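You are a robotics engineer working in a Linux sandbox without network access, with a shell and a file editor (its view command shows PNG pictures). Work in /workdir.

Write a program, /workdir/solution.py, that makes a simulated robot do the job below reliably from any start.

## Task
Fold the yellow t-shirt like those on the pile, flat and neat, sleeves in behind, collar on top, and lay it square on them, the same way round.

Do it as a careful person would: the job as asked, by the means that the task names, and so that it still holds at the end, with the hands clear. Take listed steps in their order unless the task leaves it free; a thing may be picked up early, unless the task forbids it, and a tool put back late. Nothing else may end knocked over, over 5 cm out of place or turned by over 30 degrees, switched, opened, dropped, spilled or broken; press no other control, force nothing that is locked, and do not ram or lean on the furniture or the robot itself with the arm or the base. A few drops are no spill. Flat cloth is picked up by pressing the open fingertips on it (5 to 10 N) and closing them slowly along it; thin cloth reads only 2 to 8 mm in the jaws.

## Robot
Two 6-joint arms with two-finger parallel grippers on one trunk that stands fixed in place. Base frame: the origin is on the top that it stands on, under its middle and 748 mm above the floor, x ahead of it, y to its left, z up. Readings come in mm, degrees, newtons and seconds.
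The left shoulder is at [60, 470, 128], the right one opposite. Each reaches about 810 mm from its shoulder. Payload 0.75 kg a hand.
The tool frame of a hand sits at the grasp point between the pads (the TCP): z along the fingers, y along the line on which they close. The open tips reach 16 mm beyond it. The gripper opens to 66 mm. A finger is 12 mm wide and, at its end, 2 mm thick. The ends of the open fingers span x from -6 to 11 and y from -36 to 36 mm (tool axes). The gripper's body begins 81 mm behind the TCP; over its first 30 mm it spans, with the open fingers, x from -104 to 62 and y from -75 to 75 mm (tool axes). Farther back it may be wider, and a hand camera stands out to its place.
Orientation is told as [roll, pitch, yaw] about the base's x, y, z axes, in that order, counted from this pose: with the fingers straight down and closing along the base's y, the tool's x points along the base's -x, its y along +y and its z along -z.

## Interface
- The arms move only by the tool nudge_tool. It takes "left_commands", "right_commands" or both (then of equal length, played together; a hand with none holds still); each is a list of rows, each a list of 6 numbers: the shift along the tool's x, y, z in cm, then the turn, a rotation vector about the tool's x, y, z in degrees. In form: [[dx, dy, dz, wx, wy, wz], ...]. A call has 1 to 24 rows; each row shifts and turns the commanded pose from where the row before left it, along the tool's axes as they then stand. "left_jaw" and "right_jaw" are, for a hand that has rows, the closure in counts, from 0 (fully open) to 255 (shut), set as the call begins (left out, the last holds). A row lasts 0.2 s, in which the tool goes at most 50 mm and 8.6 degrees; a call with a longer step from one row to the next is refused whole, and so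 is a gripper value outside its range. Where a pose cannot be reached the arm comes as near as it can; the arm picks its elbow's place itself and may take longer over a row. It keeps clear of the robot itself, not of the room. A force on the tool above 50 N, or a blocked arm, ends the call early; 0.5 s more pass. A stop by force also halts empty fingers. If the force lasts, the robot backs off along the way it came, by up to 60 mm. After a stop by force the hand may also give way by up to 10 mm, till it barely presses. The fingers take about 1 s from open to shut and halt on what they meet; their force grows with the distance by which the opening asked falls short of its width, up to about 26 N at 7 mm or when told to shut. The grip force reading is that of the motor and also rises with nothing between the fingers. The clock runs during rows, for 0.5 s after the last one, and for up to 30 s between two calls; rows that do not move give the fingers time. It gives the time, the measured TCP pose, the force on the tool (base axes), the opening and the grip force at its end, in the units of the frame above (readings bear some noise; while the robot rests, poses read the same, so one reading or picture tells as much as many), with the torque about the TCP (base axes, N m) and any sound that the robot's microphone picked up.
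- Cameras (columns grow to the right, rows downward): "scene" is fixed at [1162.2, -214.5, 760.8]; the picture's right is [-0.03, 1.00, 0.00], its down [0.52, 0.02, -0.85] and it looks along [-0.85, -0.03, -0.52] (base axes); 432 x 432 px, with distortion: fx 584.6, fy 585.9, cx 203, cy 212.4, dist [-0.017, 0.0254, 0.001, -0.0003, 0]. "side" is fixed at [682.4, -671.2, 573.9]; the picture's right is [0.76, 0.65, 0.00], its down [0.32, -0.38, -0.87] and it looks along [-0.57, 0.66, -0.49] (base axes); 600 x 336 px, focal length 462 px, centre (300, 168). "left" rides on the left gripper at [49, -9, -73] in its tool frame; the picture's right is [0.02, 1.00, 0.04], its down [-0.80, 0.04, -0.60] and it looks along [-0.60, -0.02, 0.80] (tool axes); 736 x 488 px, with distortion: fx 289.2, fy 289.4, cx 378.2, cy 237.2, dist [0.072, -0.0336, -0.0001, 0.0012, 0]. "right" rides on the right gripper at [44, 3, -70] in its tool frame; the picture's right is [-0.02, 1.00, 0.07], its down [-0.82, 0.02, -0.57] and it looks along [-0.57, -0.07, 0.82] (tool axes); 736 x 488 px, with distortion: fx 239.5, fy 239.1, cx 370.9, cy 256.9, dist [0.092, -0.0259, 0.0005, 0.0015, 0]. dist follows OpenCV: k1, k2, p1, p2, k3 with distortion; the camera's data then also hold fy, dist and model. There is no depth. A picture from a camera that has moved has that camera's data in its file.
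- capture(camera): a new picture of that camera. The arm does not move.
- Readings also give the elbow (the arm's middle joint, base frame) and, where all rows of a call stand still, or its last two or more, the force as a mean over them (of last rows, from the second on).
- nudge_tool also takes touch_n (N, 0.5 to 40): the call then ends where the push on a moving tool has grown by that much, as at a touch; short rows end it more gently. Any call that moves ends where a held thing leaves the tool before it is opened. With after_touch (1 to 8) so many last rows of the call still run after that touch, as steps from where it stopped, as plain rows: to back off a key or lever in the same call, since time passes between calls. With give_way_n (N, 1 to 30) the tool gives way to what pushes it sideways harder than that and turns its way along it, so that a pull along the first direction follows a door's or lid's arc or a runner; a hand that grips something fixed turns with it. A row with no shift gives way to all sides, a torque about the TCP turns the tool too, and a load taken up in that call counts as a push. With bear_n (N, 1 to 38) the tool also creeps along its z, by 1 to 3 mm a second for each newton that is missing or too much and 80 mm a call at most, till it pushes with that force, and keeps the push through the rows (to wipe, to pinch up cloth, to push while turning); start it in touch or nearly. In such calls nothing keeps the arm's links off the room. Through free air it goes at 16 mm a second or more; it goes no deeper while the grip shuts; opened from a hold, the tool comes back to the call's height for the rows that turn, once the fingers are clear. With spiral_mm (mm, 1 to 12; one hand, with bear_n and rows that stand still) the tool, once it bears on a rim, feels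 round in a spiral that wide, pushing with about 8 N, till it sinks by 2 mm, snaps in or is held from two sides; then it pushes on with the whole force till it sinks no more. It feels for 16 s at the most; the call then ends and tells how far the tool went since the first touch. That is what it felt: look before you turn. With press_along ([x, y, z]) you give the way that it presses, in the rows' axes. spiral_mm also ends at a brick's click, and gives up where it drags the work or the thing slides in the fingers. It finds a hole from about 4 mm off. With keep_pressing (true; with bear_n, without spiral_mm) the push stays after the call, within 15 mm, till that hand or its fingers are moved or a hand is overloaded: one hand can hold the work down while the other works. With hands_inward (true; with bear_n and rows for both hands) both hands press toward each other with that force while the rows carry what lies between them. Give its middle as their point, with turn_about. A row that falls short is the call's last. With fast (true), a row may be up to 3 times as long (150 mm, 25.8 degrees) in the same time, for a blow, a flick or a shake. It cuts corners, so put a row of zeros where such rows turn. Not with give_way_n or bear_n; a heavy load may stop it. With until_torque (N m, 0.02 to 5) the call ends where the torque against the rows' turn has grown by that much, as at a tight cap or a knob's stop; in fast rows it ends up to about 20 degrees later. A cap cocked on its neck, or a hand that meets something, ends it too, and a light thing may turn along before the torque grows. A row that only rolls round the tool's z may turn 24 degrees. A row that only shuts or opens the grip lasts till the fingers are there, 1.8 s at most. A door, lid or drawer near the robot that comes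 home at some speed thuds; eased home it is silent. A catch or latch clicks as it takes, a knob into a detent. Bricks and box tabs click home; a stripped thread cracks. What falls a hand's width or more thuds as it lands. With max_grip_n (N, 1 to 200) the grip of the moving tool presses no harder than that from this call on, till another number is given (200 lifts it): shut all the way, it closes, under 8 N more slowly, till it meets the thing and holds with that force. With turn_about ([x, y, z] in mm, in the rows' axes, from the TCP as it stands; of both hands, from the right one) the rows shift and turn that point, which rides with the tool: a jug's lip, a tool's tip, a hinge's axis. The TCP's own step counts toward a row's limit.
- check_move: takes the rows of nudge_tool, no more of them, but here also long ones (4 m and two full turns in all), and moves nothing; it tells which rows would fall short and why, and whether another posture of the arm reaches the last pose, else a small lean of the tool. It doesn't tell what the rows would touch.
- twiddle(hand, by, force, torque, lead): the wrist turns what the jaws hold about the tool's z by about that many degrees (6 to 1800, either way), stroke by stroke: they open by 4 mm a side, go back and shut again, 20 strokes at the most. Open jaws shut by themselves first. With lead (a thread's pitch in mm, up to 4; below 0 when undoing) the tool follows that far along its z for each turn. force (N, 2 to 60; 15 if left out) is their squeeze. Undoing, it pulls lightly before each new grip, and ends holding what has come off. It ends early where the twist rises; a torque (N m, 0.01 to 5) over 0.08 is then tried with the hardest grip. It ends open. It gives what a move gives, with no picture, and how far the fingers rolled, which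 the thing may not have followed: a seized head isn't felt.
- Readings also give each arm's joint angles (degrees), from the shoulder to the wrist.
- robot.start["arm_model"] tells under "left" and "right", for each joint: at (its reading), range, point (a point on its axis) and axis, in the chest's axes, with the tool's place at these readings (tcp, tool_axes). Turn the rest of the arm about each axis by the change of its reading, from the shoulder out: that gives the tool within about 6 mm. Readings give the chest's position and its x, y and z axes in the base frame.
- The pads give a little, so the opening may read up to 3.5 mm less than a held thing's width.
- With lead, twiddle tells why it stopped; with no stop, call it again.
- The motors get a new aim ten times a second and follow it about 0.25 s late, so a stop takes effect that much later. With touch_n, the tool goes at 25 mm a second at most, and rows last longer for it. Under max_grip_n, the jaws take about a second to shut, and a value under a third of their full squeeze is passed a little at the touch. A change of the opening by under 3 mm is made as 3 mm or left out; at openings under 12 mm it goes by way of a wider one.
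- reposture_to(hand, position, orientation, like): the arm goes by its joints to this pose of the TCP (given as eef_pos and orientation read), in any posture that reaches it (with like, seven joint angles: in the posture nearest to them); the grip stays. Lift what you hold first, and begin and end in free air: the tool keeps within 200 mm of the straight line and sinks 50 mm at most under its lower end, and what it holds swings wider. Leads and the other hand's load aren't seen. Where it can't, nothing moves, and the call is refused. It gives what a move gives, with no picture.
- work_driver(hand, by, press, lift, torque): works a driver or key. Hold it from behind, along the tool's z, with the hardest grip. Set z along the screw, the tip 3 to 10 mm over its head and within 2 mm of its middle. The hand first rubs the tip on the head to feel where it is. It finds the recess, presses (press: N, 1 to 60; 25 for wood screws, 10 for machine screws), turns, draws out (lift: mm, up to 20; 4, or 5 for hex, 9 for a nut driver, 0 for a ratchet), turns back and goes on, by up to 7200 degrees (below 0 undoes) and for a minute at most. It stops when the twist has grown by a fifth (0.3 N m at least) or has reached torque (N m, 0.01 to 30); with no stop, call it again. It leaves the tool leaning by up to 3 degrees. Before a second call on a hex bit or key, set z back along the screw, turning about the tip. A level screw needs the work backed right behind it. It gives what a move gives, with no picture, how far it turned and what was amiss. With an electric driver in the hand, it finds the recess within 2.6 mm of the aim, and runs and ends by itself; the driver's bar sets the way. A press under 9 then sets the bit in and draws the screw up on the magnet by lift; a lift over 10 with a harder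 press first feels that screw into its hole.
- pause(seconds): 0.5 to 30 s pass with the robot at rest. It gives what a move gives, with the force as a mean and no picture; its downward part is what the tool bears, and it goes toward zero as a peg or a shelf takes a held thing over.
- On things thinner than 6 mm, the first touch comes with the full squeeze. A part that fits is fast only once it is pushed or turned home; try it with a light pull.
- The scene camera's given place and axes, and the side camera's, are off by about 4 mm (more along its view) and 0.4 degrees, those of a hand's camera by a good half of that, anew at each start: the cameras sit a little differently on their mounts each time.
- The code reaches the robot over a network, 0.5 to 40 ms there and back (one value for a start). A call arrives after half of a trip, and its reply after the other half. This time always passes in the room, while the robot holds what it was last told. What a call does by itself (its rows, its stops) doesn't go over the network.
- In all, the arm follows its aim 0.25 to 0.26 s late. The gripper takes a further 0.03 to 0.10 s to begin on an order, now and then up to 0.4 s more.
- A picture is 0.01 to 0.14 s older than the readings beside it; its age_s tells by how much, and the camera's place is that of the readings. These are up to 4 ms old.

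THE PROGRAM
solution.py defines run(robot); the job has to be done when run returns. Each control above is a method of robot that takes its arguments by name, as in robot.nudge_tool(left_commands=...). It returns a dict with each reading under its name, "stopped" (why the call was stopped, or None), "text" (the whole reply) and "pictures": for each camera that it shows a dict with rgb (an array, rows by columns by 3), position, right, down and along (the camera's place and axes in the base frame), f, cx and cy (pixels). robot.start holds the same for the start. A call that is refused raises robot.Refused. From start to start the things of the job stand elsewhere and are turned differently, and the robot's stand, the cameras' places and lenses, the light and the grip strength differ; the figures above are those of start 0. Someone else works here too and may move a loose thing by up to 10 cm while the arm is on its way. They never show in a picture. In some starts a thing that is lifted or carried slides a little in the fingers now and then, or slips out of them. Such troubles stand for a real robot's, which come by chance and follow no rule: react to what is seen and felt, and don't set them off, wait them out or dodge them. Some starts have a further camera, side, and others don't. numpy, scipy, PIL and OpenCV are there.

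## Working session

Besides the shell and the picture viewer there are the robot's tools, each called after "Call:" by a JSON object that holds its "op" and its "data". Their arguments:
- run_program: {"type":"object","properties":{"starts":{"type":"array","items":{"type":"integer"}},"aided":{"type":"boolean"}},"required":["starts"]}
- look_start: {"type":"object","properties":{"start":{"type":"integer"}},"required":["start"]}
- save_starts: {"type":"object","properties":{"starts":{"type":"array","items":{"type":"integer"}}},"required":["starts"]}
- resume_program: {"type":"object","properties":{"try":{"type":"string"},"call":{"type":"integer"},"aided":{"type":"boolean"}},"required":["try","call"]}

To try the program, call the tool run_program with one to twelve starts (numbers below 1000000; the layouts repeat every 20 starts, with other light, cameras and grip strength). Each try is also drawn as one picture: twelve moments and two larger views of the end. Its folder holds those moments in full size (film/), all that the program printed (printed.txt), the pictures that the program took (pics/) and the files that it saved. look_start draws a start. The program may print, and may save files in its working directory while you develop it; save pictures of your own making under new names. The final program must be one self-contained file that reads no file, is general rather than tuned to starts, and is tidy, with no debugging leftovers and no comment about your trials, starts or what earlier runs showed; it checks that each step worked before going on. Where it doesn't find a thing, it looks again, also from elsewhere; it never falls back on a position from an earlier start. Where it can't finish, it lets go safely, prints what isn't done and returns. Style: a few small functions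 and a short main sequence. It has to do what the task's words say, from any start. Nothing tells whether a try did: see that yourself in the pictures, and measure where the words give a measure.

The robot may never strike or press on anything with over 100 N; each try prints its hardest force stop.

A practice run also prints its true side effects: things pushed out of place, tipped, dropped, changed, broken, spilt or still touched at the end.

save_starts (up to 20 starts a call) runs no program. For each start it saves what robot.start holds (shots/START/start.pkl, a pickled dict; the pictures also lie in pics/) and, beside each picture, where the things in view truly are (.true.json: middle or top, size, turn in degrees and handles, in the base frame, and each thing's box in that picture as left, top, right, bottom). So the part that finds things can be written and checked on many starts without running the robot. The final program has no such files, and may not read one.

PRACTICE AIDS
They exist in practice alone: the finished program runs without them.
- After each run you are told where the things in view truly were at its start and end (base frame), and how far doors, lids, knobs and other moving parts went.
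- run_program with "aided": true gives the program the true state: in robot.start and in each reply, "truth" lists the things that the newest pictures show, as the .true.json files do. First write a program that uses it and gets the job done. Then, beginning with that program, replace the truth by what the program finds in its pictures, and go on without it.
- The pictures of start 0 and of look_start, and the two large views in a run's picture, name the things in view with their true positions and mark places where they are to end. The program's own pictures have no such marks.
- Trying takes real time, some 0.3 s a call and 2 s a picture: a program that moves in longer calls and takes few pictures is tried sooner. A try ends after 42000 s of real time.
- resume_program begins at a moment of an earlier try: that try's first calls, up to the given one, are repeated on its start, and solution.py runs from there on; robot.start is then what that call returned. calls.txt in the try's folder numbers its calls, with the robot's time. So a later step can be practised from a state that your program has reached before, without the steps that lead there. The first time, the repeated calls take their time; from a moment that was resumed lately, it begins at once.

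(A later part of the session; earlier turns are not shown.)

```bash
cd /workdir && wc -l src/*.py && cat src/task.py
```

```text
   60 src/dbg.py
   53 src/exp.py
   16 src/head.py
  253 src/motion.py
    2 src/opts.py
  100 src/shapes.py
  445 src/task.py
  110 src/vision.py
 1039 total
# ---------------------------------------------------------------- the work place

PLATES = np.array([165 - 365j, -170 - 365j, -170 - 575j, 165 - 575j])
SPREAD, SHAKEN_OUT, ONE_SIDE_IN, STRIP = range(4)


class Shirt(NamedTuple):
    plan: Plan
    frame: Frame
    stage: int


class Grip(NamedTuple):
    spot: complex
    yaw: float
    tilt: float

    def heel(self):
        """How far the corner of a tilted fingertip reaches below its middle."""
        return 8.5 * abs(spin(self.tilt).imag)


class Bench:
    """The arms and what they have found out about the table and the pile."""

    def __init__(self, robot):
        self.robot, self.arms = robot, Arms(robot, self.floor)
        self.table, self.pile_top, self.pile = 0.0, 60.0, None
        self.half_width = self.pile_end = self.pile_print = self.known_table = self.shirt_spot = None

    def floor(self, spots):
        if self.pile is None:
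            return self.pile_top + 60
        local = self.pile.local(spots) - 300
        outside = np.maximum(abs(local.real) - 100, abs(local.imag) - 90)
        return np.interp(outside, [15, 45], [self.pile_top + 5, self.table])

    def picture(self, hand):
        picture = self.robot.capture(camera=hand)["pictures"][hand]
        return dbg_view(View(hand, picture, *self.arms.reading(hand)), picture) #DBG
        return View(hand, picture, *self.arms.reading(hand))

    def look(self, hand, spot, height, shots):
        """Views of a spot, one for each (offset of the camera, wrist angle, distance)."""
        views = []
        for shot in shots:
            self.arms.travel({hand: viewpoint(hand, xyz(spot, height), self.floor, *shot)})
            views.append(self.picture(hand))
        return views

    def plan(self, views, height):
        return Plan(views, self.arms.errors, height)

    def survey(self):
        """Find the shirt and the pile, and calibrate the arms on the shirt's outline."""
        views = []
        for x, y in ((300, 200), (450, 100), (200, 330), (450, 350)):
            for hand, side in zip(HANDS, (1, -1)):
                views += self.look(hand, x + 1j * side * y, 0, [(0, -90 * side, 520), (0, 90 * side, 520)])
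            shirt, shirt_score = self.plan(views, 0).search(SHIRT)
            pile, pile_score = self.plan(views, 45).search(FOLDED, avoid=shirt.at(SHIRT))
            dbg('coarse', shirt, shirt_score, pile, pile_score) #DBG
            if min(shirt_score, pile_score) > 0.4:
                break
        else:
            raise Setback("the shirt and the pile were not both found")
        for hand, side in (("right", -1), ("left", 1)):
            views += self.look(hand, shirt.at(220), 0, [(150 + 100j * side, 110 * side, 470), (-80j * side, 35 * side, 380),
                                                        (-170, -35 * side, 500), (230j * side, -110 * side, 450)])
        self.arms.errors, height, misfit = calibrate(
            views, lambda spots: (beyond(shirt.at(SHIRT), spots) < 45) & (beyond(pile.at(FOLDED), spots) > 40))
        dbg('calib', self.arms.errors, height, misfit) #DBG
        if not misfit < 2:
            raise Setback("the views of the shirt do not agree")
        self.table, self.pile, self.shirt_spot = height - 3, pile, shirt.at(220)
        self.known_table = np.r_[shirt.at(SHIRT), pile.at(FOLDED), PLATES]
        self.measure_pile()

    def find_print(self, views, frame):
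        """The middle of a shirt's print, and the height at which the views agree on it."""
        heights = self.table + np.arange(15.0, 160)
        patch = frame.at(np.dot([1, 1j], combinations(np.arange(222, 360, 3), np.arange(-69, 70, 3))))
        labels = sum(view.labels(self.arms.errors, xyz(patch, heights[:, None])) for view in views)
        best = (labels ** 2).sum(1).argmax()
        return np.average(patch, weights=(labels[best] < 0) + 1e-9), heights[best]

    def pile_views(self):
        return self.look("left", self.pile.at(300), self.pile_top, [(120j, -45, 400), (0, 0, 400), (-120j, 45, 400)])

    def measure_pile(self):
        """The place, height and size of the pile's top shirt; its print gives the height in stereo."""
        for _ in range(3):
            middle, views = self.pile.at(300), self.pile_views()
            pile, score = self.plan(views, self.pile_top - 6).search(FOLDED, avoid=self.shirt_spot + 130 * spin(np.arange(0, 360, 45)))
            if score < 0.5:
                continue
            self.pile_print, self.pile_top = self.find_print(views, pile)
            plan = self.plan(views, self.pile_top - 6)
            self.pile = plan.fit(pile, *border(FOLDED))
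            points, normals = border(FOLDED)
            gaps = plan.edge(self.pile, points, normals, 20)
            self.half_width = 84 + np.nanmean(gaps[abs(normals.imag) > 0.99])
            self.pile_end = 207 - np.nanmedian(gaps[normals.real < -0.99])
            dbg_plan('pile', plan, self.pile, FOLDED, self.pile.at(303), score, self.pile_top, self.half_width, self.pile_end) #DBG
            if abs(self.pile.at(300) - middle) < 60 and np.isfinite(self.half_width + self.pile_end):
                return
        raise Setback("the pile was not found")

    def find_shirt(self, stages):
        """The shirt on the table and the one of these stages that it is in."""
        views = []
        for hand, wrists in (("right", (-90, 90)), ("right", (45, -45)), ("left", (-60, 60))):
            views += self.look(hand, self.shirt_spot, self.table, [(0, wrist, 520) for wrist in wrists])
            plan = self.plan(views, self.table + 7)
            found = [(*plan.search(self.outline(stage), avoid=self.pile.at(FOLDED)), stage) for stage in stages]
            frame, score, stage = max(found, key=lambda match: match[1])
            points, normals = border(self.outline(stage))
            if stage in (SHAKEN_OUT, ONE_SIDE_IN):
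                frame = plan.fit(frame, points[points.imag < 70], normals[points.imag < 70])
            seen = np.mean(plan.cloth(frame.at(points)) != 0)
            dbg_edges(plan, frame, stage) #DBG
            dbg_plan('shirt', plan, frame, self.outline(stage), stage, seen, np.round([100 * f[1] for f in found])) #DBG
            if score > 0.5:
                self.shirt_spot = frame.at(220)
                if seen > 0.98 or hand == "left":
                    return Shirt(plan, frame, stage)
        raise Setback("the shirt does not lie spread out on the table")

    def outline(self, stage):
        return trimmed(*[(), (122,), (self.half_width,), (self.half_width, self.half_width)][stage])

    def crowding(self, spots):
        """By how much outlines overlap the pile or the robot's feet, or leave the known part of the table."""
        over = [30 - beyond(self.pile.at(FOLDED), spots), 70 - abs(spots), -0.5 * beyond(PLATES, spots),
                0.5 * (beyond(self.known_table, spots) - 35)]
        return np.maximum(over, 0).max(-1).sum(0)

    def best_grip(self, hand, spot, ridge, turn=0.0, other=None):
        """Cost and grip of the easiest pinch along a ridge from which the hand can still turn by that much."""
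        twist, flip, tilt = combinations(np.arange(-30, 31, 10), (0, 180), np.arange(-30, 46, 7.5))
        yaw = np.asarray(ridge)[..., None] + twist + flip
        tip, axes = xyz(np.asarray(spot)[..., None], self.table + 5), attitude(yaw, tilt)
        wrist = inverse(hand, tip, axes)[0][..., 5]
        cost = (sum(20 * strain(hand, tip + [0, 0, rise], axes, self.floor, other) for rise in (0, 45))
                + 5 * np.maximum(abs(wrist - turn) - 150, 0) + 0.1 * abs(wrist - turn / 2) + abs(tilt) + twist ** 2 / 12)
        best = cost.argmin(-1)
        return cost.min(-1), Grip(spot, ridge + (twist + flip)[best], tilt[best])

    def line_grips(self, spots, turn=0.0):
        """Grips for both hands along the line through their spots, with room between the arms."""
        ridge = np.angle(spots["right"] - spots["left"], deg=True)
        right = self.best_grip("right", spots["right"], ridge, turn)[1]
        balls, radii = arm_balls("right", xyz(right.spot, self.table + 25), attitude(right.yaw, right.tilt))
        dbg('cost', self.best_grip("left", spots["left"], ridge, turn, (balls, radii + 10))[0]) #DBG
        return {"left": self.best_grip("left", spots["left"], ridge, turn, (balls, radii + 10))[1], "right": right}

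    def approach(self, plan, grips):
        """Bring the hands over their spots and make sure that the shirt still lies as in the plan."""
        self.arms.travel({hand: (xyz(grip.spot, self.table + 55), attitude(grip.yaw, grip.tilt)) for hand, grip in grips.items()})
        self.arms.sent.update({hand: self.arms.reading(hand) for hand in grips if self.arms.lag(hand) > 18})
        patch = np.dot([1, 1j], combinations(np.arange(-140, 141, 5), np.arange(-140, 141, 5)))
        spots = np.concatenate([grip.spot + patch for grip in grips.values()])
        expected = np.fix(1.01 * plan.cloth(spots + 18 * spin(np.arange(0, 360, 45))[:, None]).mean(0))
        agreement = self.plan([self.picture(hand) for hand in grips], self.table + 10).cloth(spots) * expected
        agreement = agreement[(agreement != 0) & (beyond(self.pile.at(FOLDED), spots) > 40)]
        dbg('close look', np.mean(agreement < 0), grips) #DBG
        if (agreement < 0).sum() > 0.2 * len(agreement):
            raise Setback("the shirt is no longer where it was seen")

    def press(self, grips, opening, forces):
        """Lower the fingertips till they press on the cloth with these forces."""
        arms, forces = self.arms, dict(zip(HANDS, forces))
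        give = {hand: softness(hand, grip.spot) for hand, grip in grips.items()}
        arms.follow({hand: [(xyz(grip.spot, self.table + (3 if forces[hand] else 7) + grip.heel() - forces[hand] * give[hand]),
                             attitude(grip.yaw, grip.tilt))] for hand, grip in grips.items()}, 10, opening)
        for _ in range(4):
            lack = {hand: forces[hand] - arms.readings[hand + "_force"][2] for hand in grips if forces[hand]}
            if all(-6 < value < 2.5 for value in lack.values()):
                break
            arms.follow({hand: [arms.aim(hand, -np.clip(lack[hand] * give[hand], -6, 7))] for hand in lack})

    def pinch(self, plan, grips, opening=36, force=9):
        """Press the open fingertips on the cloth and close them along it."""
        self.approach(plan, grips)
        self.press(grips, opening, (force, force))
        self.arms.set_fingers(grips, 0)
        if min(self.arms.readings[hand + "_grip_width"] for hand in grips) < 1:
            raise Setback("a pinch took no cloth")

    def paths(self, grips, keys, spread=1.0, curl=0.0, firmness=1.0):
        """Poses of both hands for keys of (spot between them, turn, height, lean, the lean's weight).

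        With a positive lean the fingers point to the left of the line from the right hand to the left.
        """
        left, right = grips["left"].spot, grips["right"].spot
        keys = np.array([((left + right) / 2, 0, self.table + 4, 0, 0.1), *keys], complex)
        steps = [np.linspace(a, b, 2 + int(np.linalg.norm((b - a)[:3] * [1, 3, 1]) / 45))[1:] for a, b in zip(keys, keys[1:])]
        middle, *rest = np.concatenate([keys[:1], *steps]).T
        turn, height, lean, weight = np.real(rest)
        paths, others, begun = {}, [None] * len(turn), np.minimum(np.arange(len(turn)) / 3, 1)
        for hand, grip in grips.items():
            tips = xyz(middle + (grip.spot - middle[0]) * spin(turn) * (1 + (spread - 1) * begun), height)
            way = np.sign((spin(grip.yaw) / (left - right)).real)
            twist = np.angle(way * spin(grip.yaw) / (left - right), deg=True)
            wishes = [(-twist * share, grip.tilt + curl * bent, way * value) for value, share, bent in zip(lean, begun, begun - V['unc'] * np.clip(np.arange(len(turn)) - len(turn) + 6, 0, 2) / 2)]
            weights = [(50, 50, 50)] + [(4 * firmness, 1.5 * firmness, value) for value in weight[1:]]
            paths[hand] = list(zip(tips, lean_along(hand, tips, grip.yaw + turn, wishes, weights, self.floor, others)))
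            others = [arm_balls(hand, *pose) for pose in paths[hand]]
        return {hand: path[1:] for hand, path in paths.items()}

    def carry(self, paths, step=32):
        self.arms.follow(paths, step)
        dbg_snap(self) #DBG
        if min(self.arms.readings[hand + "_grip_width"] for hand in paths) < 1:
            raise Setback("the cloth slipped out of a hand")

    def release(self, opening=26, distance=35):
        """Open the fingers, draw them back and lift them."""
        arms = self.arms
        rises = {hand: 2 + 20 * softness(hand, complex(*arms.aim(hand)[0][:2])) ** 2 for hand in HANDS}
        arms.follow({hand: [arms.aim(hand, rise)] for hand, rise in rises.items()}, max(rises.values()) / 4, opening)
        poses = {hand: arms.aim(hand) for hand in HANDS}
        arms.follow({hand: [(tip - distance * axes[:, 2] + [0, 0, rise], axes) for rise in (rises[hand], 40)]
                     for hand, (tip, axes) in poses.items()}, 20)


# ---------------------------------------------------------------- the folds

def fold_line(shirt, across):
    """The spots for the left hand (at the hem) and the right (at the shoulder) on a line along the shirt."""
    spots = {}
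    for hand, end, way in (("left", 1j * across * (1 - V['tp'] / 100), -1), ("right", 372 + 1j * across * (1 + V['tp'] / 100), 1)):
        gaps = shirt.plan.edge(shirt.frame, end + 1j * np.arange(-8, 9, 4), way, 110)
        if np.isnan(gaps).all():
            raise Setback("the end of a fold line was not seen")
        spots[hand] = shirt.frame.at(end + way * (np.nanmedian(gaps) - 26))
    return spots


def rumpled(bench, shirt, side):
    """Whether the outline of the shirt's left (1) or right (-1) half is out of shape."""
    points, normals = border(bench.outline(shirt.stage))
    gaps = shirt.plan.edge(shirt.frame, points, normals, 30)[side * points.imag > -55]
    dbg('rumpled', [round(100 * np.mean(abs(gaps) < k)) for k in (6, 9, 12, 15)]) #DBG
    return np.mean(abs(gaps) < 12) < 0.88


def turned_over(shirt):
    """A part of the left side that lies turned over: a frame on its crease that points to where it belongs, and its depth."""
    cells = np.arange(0, 400, 4)[:, None] + 1j * np.arange(0, 240, 4)
    whole, mark = (cv2.fillPoly(np.zeros(cells.shape), [np.int32(xyz(corners)[:, 1::-1] / 4)], 1) for corners in (SHIRT, PRINT))
    whole, cloth = ndimage.binary_erosion(whole, iterations=2), shirt.plan.cloth(shirt.frame.at(cells)) >= 0
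    parts, count = ndimage.label(whole & ~cloth & ~ndimage.binary_dilation(mark, iterations=3))
    part = max((parts == label for label in range(1, count + 2)), key=np.sum)
    crease, missing = cells[ndimage.binary_dilation(part) & whole & cloth], cells[part]
    dbg('missing', len(missing), len(crease)) #DBG
    if len(missing) < 130 or len(crease) < 10:
        return None
    way = 1j * np.sqrt(((crease - crease.mean()) ** 2).sum())
    way *= np.sign(((missing.mean() - crease.mean()) / way).real) / abs(way)
    local = (missing - crease.mean()) / way
    foot = crease.mean() + 1j * way * np.average(local.imag, weights=local.real ** 2)
    dbg('flap', foot, np.angle(way, deg=True), local.real.max()) #DBG
    if local.real.max() < 55:
        return None
    return Frame(shirt.frame.at(foot), shirt.frame.angle + np.angle(way, deg=True)), local.real.max() + 10


def stroke_open(bench, shirt, crease, depth, clearance):
    """Hold the shirt down with one hand and brush the turned-over part outward with the other."""
    spots = {"right": crease.at(np.array([-depth - 100])), "left": crease.at(np.linspace(-depth - 5, 0.4 * depth, 5))}
    yaw, tilt = combinations(np.arange(0, 360, 15), np.arange(-37.5, 46, 7.5))
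    axes, grips, other = attitude(yaw, tilt), {}, None
    for hand, way in (("right", 1), ("left", -1)):
        tips = xyz(spots[hand], bench.table + np.array([[8], [55], [90]])).reshape(-1, 1, 3)
        best = np.argmin(strain(hand, tips, axes, bench.floor, other).sum(0) + 5 * (tilt < 0)
                         + 20 * np.linalg.norm(axes[..., 2] - attitude(crease.angle, 30 * way)[:, 2], axis=1))
        dbg(hand, strain(hand, tips, axes[best], bench.floor, other).ravel()) #DBG
        grips[hand], other = Grip(spots[hand][0], yaw[best], tilt[best]), arm_balls(hand, tips[0, 0], axes[best])
    bench.approach(shirt.plan, grips)
    bench.press(grips, 16, (0, 8))
    tips = xyz(spots["left"], bench.table + clearance + grips["left"].heel() + np.array([0, 0, 1, 8, 20]))
    bench.arms.follow({"left": [(tip, axes[best]) for tip in tips]}, 14)
    dbg_snap(bench) #DBG
    bench.release()


def folding_place(bench):
    """Where to lay the shirt with its first side tucked in, so that the arms can do all the folds."""
    x, y, angle = combinations(np.arange(195, 376, 18), np.arange(-240, -59, 18), np.arange(-135, -82, 7.5))
    frames = Frame(x + 1j * y - MIDDLE * spin(angle), angle)
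    cost = 10 * bench.crowding(frames.at(border(bench.outline(ONE_SIDE_IN))[0][::3, None]).T)
    for hand, along, way in (("left", 26, -1), ("right", 351, 1)):
        cost += bench.best_grip(hand, frames.at(along - 90j), angle)[0]
        for edge in (1, -1):
            tips = xyz(frames.at(along + 80j * edge), bench.table + 15)
            cost += 0.7 * np.min([strain(hand, tips, attitude(angle + flip, 0, roll * edge), bench.floor)
                                  for flip, roll in ((0, -40), (180, 40))], 0)
        cost += 20 * strain(hand, xyz(frames.at(MIDDLE + 12 + 50j * way), bench.table + np.array([[5], [60]])),
                            attitude(angle - 90 * way, 42), bench.floor).max(0)
    dbg('place', frames.at(MIDDLE)[cost.argmin()], frames.angle[cost.argmin()], cost.min()) #DBG
    return Frame(frames.origin[cost.argmin()], angle[cost.argmin()])


def tuck_left_side(bench, shirt, across):
    """Lift the shirt by a line along its left side, turn it and lay it down on the part beyond the line."""
    spots, goal = fold_line(shirt, across), folding_place(bench)
    line, start = spots["right"] - spots["left"], sum(spots.values()) / 2
    angle = np.angle(line, deg=True)
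    turn = wrap(goal.angle - angle + 90) - 90
    grips = bench.line_grips(spots, turn)
    keys = [(start - 1j * spin(angle) * back, share * turn, bench.table + height, 0, 0.1)
            for back, share, height in ((18, 0, 80), (78, 0.15, 300))]
    keys += [(goal.at(188 + 1j * (across - back)), turn, bench.table + height, lean, weight)
             for back, height, lean, weight in ((255, across + 258, 0, 0.1), (310, across + 222, 0, 0.1), (205, 150, 10, 0.1),
                                                (65, 25, 40, 0.3), (8, 14, 45, 1))]
    paths = bench.paths(grips, keys, spread=max(1, (350 - 0.38 * max(across, 92)) / abs(line)))
    bench.pinch(shirt.plan, grips)
    bench.carry(paths, 35)
    bench.release()


def tuck_right_side(bench, shirt):
    """Raise the right side by its fold line till the sleeve hangs free, and lay it back on the sleeve."""
    spots = fold_line(shirt, -bench.half_width - V['s2'])
    angle = np.angle(spots["right"] - spots["left"], deg=True)
    grips = bench.line_grips(spots)
    keys = [(sum(spots.values()) / 2 + 1j * spin(angle) * back, 0, bench.table + height, -lean, weight)
            for back, height, lean, weight in ((18, 50, 0, 0.1), (140, 170, 0, 0.1), (95, 115, 10, 0.1),
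                                               (30, 35, 40, 0.3), (5, 16, 45, 2))]
    paths = bench.paths(grips, keys)
    bench.pinch(shirt.plan, grips)
    bench.carry(paths, 30)
    bench.release()


def landing(bench, half):
    """The fingers' tilt and lean and their place behind the pile's far edge, as good as the right arm's reach allows.

    The more the fingers point forward, the farther the fold falls ahead of them when they open.
    """
    tilt, lean, short = combinations((37.5, 45), np.arange(-60, 46, 7.5), np.arange(0, 19, 3))
    end = np.interp(lean, (-60, 45), (32, 12)) + short * (1 + 0.7j)
    tips = xyz(bench.pile.at(bench.pile_end + end + 1j * half), bench.pile_top + 31)
    cost = 30 * strain("right", tips, attitude(bench.pile.angle - 90, tilt + V['curl'], lean), bench.floor) + 3 * tilt - lean + 15 * short
    best = cost.argmin()
    dbg('landing', tilt[best], lean[best], end[best], cost[best]) #DBG
    return tilt[best], lean[best], end[best]


def fold_onto_pile(bench, shirt):
    """Lift the strip by its middle and lay it on the pile with the lower half underneath."""
    plan, frame = shirt.plan, shirt.frame
    along = np.arange(150.0, 351, 10)
    left, right = (np.nanmedian(plan.edge(frame, along + 1j * side * bench.half_width, 1j * side, 40)) for side in (1, -1))
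    neck = np.nanmedian(plan.edge(frame, NECK + 1j * np.arange(-20, 21, 5), 1, 40))
    dbg('strip', left, right, neck) #DBG
    if not np.isfinite(left + right + neck):
        raise Setback("the edges of the folded sides were not seen")
    half = 84 - V['inset'] + 1.7 * (bench.half_width + (left + right) / 2 - 84)
    tilt, lean, end = landing(bench, half)
    middle = bench.pile_end - V['a'] - min(lean, 0) / 6 + neck + 0.5j * (left - right) - 3j
    grips = {hand: Grip(frame.at(middle + 1j * way * half), frame.angle - 90 * way, tilt) for hand, way in zip(HANDS, (-1, 1))}
    turn, top, early = wrap(bench.pile.angle - frame.angle), bench.pile_top, min(0, lean / 3)
    keys = [(frame.at(middle), 0, bench.table + 230, V['hl'], 0.3), (frame.at(middle - 50), 0.15 * turn, top + 220, V['hl'], 0.3)]
    if V['peel']: #DBG
        keys[:1] = [(frame.at(middle + V['peel'] * share), 0, bench.table + height, 30 * share * np.sign(V['peel']), 0.1) for share, height in ((0.2, 50), (1, 160), (0.9, 230))] #DBG
    early = V['hl'] or early #DBG
    keys += [(bench.pile.at(bench.pile_end + back + 1j * end.imag), turn, top + height, early + share * (lean - early), weight)
             for back, height, share, weight in ((V['b0'] + 5, 210, 0, 0.3), (V['b0'], 168, 0, 0.3), (V['b1'], 112, 0.3, 0.3),
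                                                 (42 + end.real / 2, 58, 0.8, 0.5), (end.real, 31, 1, 3))]
    paths = bench.paths(grips, keys, 1, V['curl'], 4)
    bench.pinch(plan, grips, opening=60, force=12)
    bench.carry({hand: path[:-5] for hand, path in paths.items()}, V['sp']) #DBG
    paths = {hand: path[-5:] for hand, path in paths.items()} #DBG
    if V['wig']: #DBG
        paths = {hand: [(tip + xyz(1j * spin(bench.pile.angle) * V['wig'] * k), axes) for i, (tip, axes) in enumerate(path) for k in ((0, 1, 1, -1, -1, 0) if i in (1, 2) else (0,))] for hand, path in paths.items()} #DBG
    bench.carry(paths)
    bench.release(V['ro'], 55)


def smooth(bench):
    """Pat the shirt on the pile flat."""
    if V['pat'] == 1:
        keys = [(along + 1j * across, height) for along in (335, 280, 228) for across in (-20, 20) for height in (60, 6, 6, 60)]
    else:
        keys = [(along + 1j * across, height) for across in (-25, 25) for along, height in ((275, 75), (275, 32), (235, 26), (195, 24), (195, 75))]
    spots, heights = np.transpose(keys)
    tips = xyz(bench.pile.at(spots), bench.pile_top + heights.real)
    axes = min((attitude(bench.pile.angle + flip) for flip in (0, 180)), key=lambda axes: strain("left", tips, axes, bench.floor).sum())
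    bench.arms.travel({"left": (tips[0], axes)})
    bench.arms.follow({"left": [(tip, axes) for tip in tips]}, 14)


def fold_shirt(bench):
    """Look at the shirt and do the step that its state calls for, till it lies on the pile."""
    stages, strokes = {SPREAD}, 0
    for _ in range(10):
        try:
            shirt = bench.find_shirt(stages)
            flap = shirt.stage == SPREAD and strokes < 3 and turned_over(shirt)
            if flap:
                strokes += 1
                stroke_open(bench, shirt, *flap, clearance=9 - 2 * strokes)
            elif shirt.stage == SPREAD and rumpled(bench, shirt, 1):
                stages.add(SHAKEN_OUT)
                tuck_left_side(bench, shirt, 130)
            elif shirt.stage < ONE_SIDE_IN:
                stages.add(ONE_SIDE_IN)
                tuck_left_side(bench, shirt, bench.half_width + V['s1'])
            elif shirt.stage == ONE_SIDE_IN:
                stages.add(STRIP)
                tuck_right_side(bench, shirt)
            else:
                bench.measure_pile()
                return fold_onto_pile(bench, shirt)
        except Setback as setback:
            print("Setback:", setback)
            dbg('SETBACK', setback) #DBG
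            bench.release()
    raise Setback("the shirt is not folded onto the pile")


def square_up(bench):
    for _ in range(2):
        spot, height = bench.find_print(bench.pile_views(), bench.pile)
        offset = bench.pile.local(spot) - bench.pile.local(bench.pile_print)
        dbg('print', offset, height - bench.pile_top) #DBG
        dbg_truth(bench) #DBG
        if not V['pat'] or _:
            return
        smooth(bench)


def run(robot):
    bench = Bench(robot)
    dbg_start(bench) #DBG
    try:
        bench.survey()
        fold_shirt(bench)
        square_up(bench)
        dbg_end(bench) #DBG
        bench.arms.travel({})
    except (Setback, robot.Refused) as setback:
        print("Not done:", setback)
```

```bash
cd /workdir && cat src/head.py src/motion.py
```

```text
"""Fold a t-shirt with two arms and lay it on the pile of folded ones.

The shirt stays face up. Both hands pinch it on a fold line and lay it down so that the part beyond
the line ends up underneath: one side, then the other, then the lower half, which is done on the pile.
Places on the table are complex numbers (x + iy, mm); in the shirt's own frame the real part runs from
the middle of the hem to the collar and the imaginary part to the left.
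"""
import re
from typing import NamedTuple

import cv2
import numpy as np
from scipy import ndimage
from scipy.spatial import ConvexHull, cKDTree
from scipy.spatial.transform import Rotation

# ---------------------------------------------------------------- geometry and arms

HANDS = ("left", "right")
SHOULDER = {"left": np.array([60.0, 470.0, 128.0]), "right": np.array([60.0, -470.0, 128.0])}
UPPER_ARM, FOREARM, HAND, ELBOW_SET = 305.9, 300.0, 199.7, 11.3
TIP = np.array([2.5, 0.0, 16.0])
HAND_BALLS = np.array([[0, 0, -55, 25], [45, 0, -85, 22], [-78, 0, -102, 40], [0, 52, -100, 32],
                       [0, -52, -100, 32], [0, 0, -145, 42], [0, 0, -200, 42]], float)
JOINT_RANGE = np.array([[-172, -100, 16, -172, -100, -172], [172, 69, 175, 172, 124, 172]])
LEANS = (np.arange(-45, 46, 7.5), np.arange(-45, 76, 7.5), np.arange(-75, 76, 7.5))


class Setback(Exception):
    """A step did not work."""


class Frame(NamedTuple):
    origin: complex
    angle: float

    def at(self, local):
        return self.origin + spin(self.angle) * local

    def local(self, spot):
        return (spot - self.origin) / spin(self.angle)


def spin(degrees):
    return np.exp(1j * np.radians(degrees))


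def wrap(degrees):
    return (degrees + 180) % 360 - 180


def xyz(spot, z=0.0):
    return np.stack(np.broadcast_arrays(np.real(spot), np.imag(spot), z), -1)


def combinations(*ranges):
    return [axis.ravel() for axis in np.meshgrid(*ranges, indexing="ij")]


def stacked(poses):
    return map(np.array, zip(*poses))


def about(axis, degrees):
    """Rotation matrices about a base axis (0, 1, 2) for an array of angles."""
    a = np.radians(np.asarray(degrees, float))
    i, j = (axis + 1) % 3, (axis + 2) % 3
    m = np.zeros(a.shape + (3, 3))
    m[..., axis, axis] = 1
    m[..., i, i] = m[..., j, j] = np.cos(a)
    m[..., j, i], m[..., i, j] = np.sin(a), -np.sin(a)
    return m


def attitude(yaw, tilt=0.0, roll=0.0):
    """Tool axes for a pinched ridge along yaw; the fingers point along it by tilt, to its left by roll."""
    return about(2, yaw) @ about(0, roll) @ about(1, 180 - np.asarray(tilt, float))


def forward(hand, q):
    """Fingertip position and tool axes for six joint angles."""
    waist = about(2, q[0])
    forearm = waist @ about(1, q[1] + q[2])
    axes = forearm @ about(2, q[3]) @ about(1, q[4]) @ about(2, q[5])
    wrist = SHOULDER[hand] + UPPER_ARM * (waist @ about(1, q[1] + ELBOW_SET))[:, 2] + FOREARM * forearm[:, 2]
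    return wrist + axes @ (TIP + [0, 0, HAND]), axes


def inverse(hand, tip, axes):
    """Joint angles, elbow and shoulder-to-wrist distance for fingertip poses."""
    w = tip - axes @ (TIP + [0, 0, HAND]) - SHOULDER[hand]
    span = np.linalg.norm(w, axis=-1)
    waist = np.degrees(np.arctan2(w[..., 1], w[..., 0]))
    line = np.degrees(np.arccos(w[..., 2] / span))

    def corner(near, far):
        return np.degrees(np.arccos(np.clip((near ** 2 + span ** 2 - far ** 2) / (2 * near * span), -1, 1)))

    upper, fore = line - corner(UPPER_ARM, FOREARM), line + corner(FOREARM, UPPER_ARM)
    m = np.swapaxes(about(2, waist) @ about(1, fore), -1, -2) @ axes
    wrist = np.degrees([np.arctan2(m[..., 1, 2], m[..., 0, 2]), np.arccos(np.clip(m[..., 2, 2], -1, 1)),
                        np.arctan2(m[..., 2, 1], -m[..., 2, 0])])
    elbow = SHOULDER[hand] + UPPER_ARM * (about(2, waist) @ about(1, upper))[..., 2]
    return np.stack([waist, upper - ELBOW_SET, fore - upper + ELBOW_SET, *wrist], -1), elbow, span


def arm_balls(hand, tip, axes, elbow=None):
    """Centres and radii of balls that cover the hand and the forearm."""
    elbow = inverse(hand, tip, axes)[1] if elbow is None else elbow
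    balls = np.asarray(tip)[..., None, :] + (HAND_BALLS[:, :3] - TIP) @ np.swapaxes(axes, -1, -2)
    wrist = balls[..., -1:, :]
    forearm = wrist + np.linspace(0.2, 1, 5)[:, None] * (elbow[..., None, :] - wrist)
    return np.concatenate([balls, forearm], -2), np.r_[HAND_BALLS[:, 3], 40, 36, 32, 40, 48]


def clash(first, second):
    """By how much two arms' balls come too near to each other."""
    gaps = np.linalg.norm(first[0][..., None, :] - second[0][..., None, :, :], axis=-1) - first[1][:, None] - second[1]
    return np.maximum(12 - gaps.min((-1, -2)), 0)


def strain(hand, tip, axes, floor, other=None):
    """By how much (mm or degrees) poses pass the arm's limits or come too near to anything; 0 is fine."""
    q, elbow, span = inverse(hand, tip, axes)
    balls, radii = arm_balls(hand, tip, axes, elbow)
    spots, bottom = balls[..., 0] + 1j * balls[..., 1], balls[..., 2] - radii
    mast = abs(spots) - radii - np.interp(bottom, [50, 70, 140], [58, 40, 25])
    own_base = abs(spots[..., :7] - complex(*SHOULDER[hand][:2])) - radii[:7] - 95
    over = [span - 600, q[..., 1] - 67, -70 - q[..., 1], q[..., 2] - 172, abs(q[..., 3]) - 115,
            12 - q[..., 4], q[..., 4] - 119, abs(q[..., 5]) - 165,
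            (floor(spots) + 10 - bottom).max(-1), 8 - mast.min(-1), -own_base.min(-1)]
    return np.maximum(over, 0).sum(0) + (0 if other is None else clash((balls, radii), other))


def lean_along(hand, tips, yaws, wishes, weights, floor, others):
    """Tool axes along a path: the smoothest (twist, tilt, roll) that keep near the wishes and within reach."""
    grid = np.stack(np.meshgrid(*LEANS, indexing="ij"), -1)
    turned = attitude(*np.moveaxis(grid, -1, 0))
    totals, wrist = [], None
    for tip, yaw, wish, weight, other in zip(tips, yaws, wishes, weights, others):
        cost = ((grid - wish) ** 2 * weight).sum(-1) + 3000 * strain(hand, tip, about(2, yaw) @ turned, floor, other)
        wrists = inverse(hand, tip, about(2, yaw) @ turned)[0][..., 5]
        if totals:
            before = totals[-1]
            for axis, values in enumerate(LEANS):
                jump = 4 * (values[:, None] - values) ** 2
                before = np.moveaxis((np.moveaxis(before, axis, -1)[..., None, :] + jump).min(-1), -1, axis)
            cost += before + 1e6 * (abs(wrists - wrist) > 120)
        totals.append(cost)
        wrist = wrists.flat[cost.argmin()]
    grid, leans = grid.reshape(-1, 3), []
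    for total in totals[::-1]:
        jump = 4 * ((grid - leans[-1]) ** 2).sum(-1) if leans else 0
        leans.append(grid[np.argmin(total.ravel() + jump)])
    twist, tilt, roll = np.transpose(leans[::-1])
    dbg(hand, 'leans', [tuple(int(x) for x in l) for l in leans[::3][::-1]], 'strain', strain(hand, tips, attitude(yaws + twist, tilt, roll), floor).max().round()) #DBG
    return attitude(yaws + twist, tilt, roll)


def softness(hand, spot):
    """By how many mm a newton lifts the hand at that spot."""
    return 1 / (0.5 + 2e5 / abs(spot - complex(*SHOULDER[hand][:2])) ** 2)


def in_steps(paths, step):
    """The paths from their first poses on, cut into equally many steps that are short enough for a row."""
    poses = {hand: [] for hand in paths}
    for legs in zip(*(zip(path, path[1:]) for path in paths.values())):
        turns = [Rotation.from_matrix(b[1] @ a[1].T).as_rotvec() for a, b in legs]
        count = int(0.999 + max(1, *(np.linalg.norm(b[0] - a[0]) / step for a, b in legs),
                                *(np.degrees(np.linalg.norm(turn)) / 8.4 for turn in turns)))
        for hand, (a, b), turn in zip(paths, legs, turns):
            poses[hand] += [(a[0] + share * (b[0] - a[0]), Rotation.from_rotvec(share * turn).as_matrix() @ a[1])
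                            for share in np.arange(1, count + 1) / count]
    return poses


PARKED = {"left": (np.array([330.0, 430.0, 280.0]), attitude(0)), "right": (np.array([330.0, -520.0, 280.0]), attitude(0))}


class Arms:
    """Both arms, moved by absolute fingertip poses that are corrected for the joints' errors."""

    def __init__(self, robot, floor):
        self.robot, self.floor = robot, floor
        self.errors = {hand: np.zeros(12) for hand in HANDS}
        self.readings = dict(robot.pause(seconds=0.5))
        self.sent = {hand: self.reading(hand) for hand in HANDS}

    def reading(self, hand):
        axes = Rotation.from_euler("xyz", self.readings[hand + "_orientation"], degrees=True).as_matrix() @ attitude(0)
        return np.array(self.readings[hand + "_eef_pos"]) + axes @ TIP, axes

    def shifted(self, hand, pose, sign):
        """The true pose for one that the motors read (sign 1), or the reverse (-1), kept within the joints' range."""
        return forward(hand, np.clip(inverse(hand, *pose)[0] + sign * self.errors[hand][:6], *JOINT_RANGE))

    def aim(self, hand, rise=0.0):
        tip, axes = self.shifted(hand, self.sent[hand], 1)
        return tip + [0, 0, rise], axes

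    def follow(self, paths, step=45.0, opening=None):
        """Pass through the poses, all hands in step."""
        paths = {hand: [self.shifted(hand, pose, -1) for pose in path] for hand, path in paths.items()}
        for _ in range(9):
            paths = in_steps({hand: [self.sent[hand], *path] for hand, path in paths.items()}, step)
            done = self.nudge({hand: path[:24] for hand, path in paths.items()}, opening)
            paths = {hand: path[done:] for hand, path in paths.items()}
            if not any(paths.values()):
                return
        raise Setback("an arm could not follow its path")

    def nudge(self, poses, opening):
        """Send one call and return how many of its rows ran."""
        args = {}
        for hand, path in poses.items():
            args[hand + "_commands"] = [
                [*(r0.T @ (p1 - r1 @ TIP - p0 + r0 @ TIP) / 10).tolist(),
                 *Rotation.from_matrix(r0.T @ r1).as_rotvec(degrees=True).tolist()]
                for (p0, r0), (p1, r1) in zip([self.sent[hand], *path], path)]
            if opening is not None:
                args[hand + "_jaw"] = int(round(255 * (1 - opening / 66)))
        self.readings.update(self.robot.nudge_tool(**args))
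        shortfalls = re.findall(r"(left|right) hand out of reach.*?row (\d+).*?short by ([\d.]+) mm", self.readings["text"])
        rows = min([*map(len, poses.values()), *(int(row) for _, row, _ in shortfalls)])
        self.sent.update({hand: path[rows - 1] for hand, path in poses.items()})
        log_move(self, poses) #DBG
        if self.readings["stopped"] or any(self.lag(hand) > 40 for hand in poses):
            self.sent.update({hand: self.reading(hand) for hand in poses})
            raise Setback(self.readings["stopped"] or "an arm did not get where it was sent")
        self.sent.update({hand: self.reading(hand) for hand, _, short in shortfalls if float(short) > 5})
        return rows

    def set_fingers(self, hands, opening):
        self.nudge({hand: [self.sent[hand]] * 9 for hand in hands}, opening)

    def lag(self, hand):
        return np.linalg.norm(self.reading(hand)[0] - self.sent[hand][0])

    def raised(self, hand, pose):
        """Joint angles for the pose, lifted clear of what lies on the table as far as the arm allows."""
        tips = pose[0] + np.linspace(0, 1, 8)[:, None] * [0, 0, max(0, 160 - pose[0][2])]
        return inverse(hand, tips[np.argmin(30 * strain(hand, tips, pose[1], self.floor) - tips[:, 2])], pose[1])[0]

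    def route(self, hand, goal, aside):
        """Poses up, across and down to the goal; aside, the hand turns while the arm is swung outward."""
        first, last = self.raised(hand, self.aim(hand)), self.raised(hand, goal)
        joints = np.linspace(first, last, 4)
        if aside:
            joints[1:3] = first, last
            joints[1:3, 0] = -25 * np.sign(SHOULDER[hand][1])
        joints = [first, *(q for a, b in zip(joints, joints[1:]) for q in np.linspace(a, b, 4)[1:])]
        return [forward(hand, q) for q in joints] + [goal]

    def travel(self, goals):
        """Move the empty, open hands to their goals; a hand with none is parked."""
        goals, options = {**PARKED, **goals}, []
        for aside in ((0, 0), (0, 1), (1, 0), (1, 1)):
            paths = {hand: self.route(hand, goals[hand], way) for hand, way in zip(HANDS, aside)}
            risk = sum(strain(hand, *stacked(path[1:-2]), self.floor).sum() for hand, path in paths.items())
            for waits in ((0, 0), (0, 10), (10, 0)):
                timed = {hand: path[:1] * wait + path + path[-1:] * (max(waits) - wait)
                         for (hand, path), wait in zip(paths.items(), waits)}
                (balls, radii), right = (arm_balls(hand, *stacked(path)) for hand, path in timed.items())
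                options.append((risk + 3 * clash((balls, radii + 15), right).max() + 8 * sum(aside) + sum(waits), timed))
        dbg('travel', [round(o[0]) for o in options]) if options[0][0] > 8 else 0 #DBG
        self.follow(min(options, key=lambda option: option[0])[1], opening=66)
```

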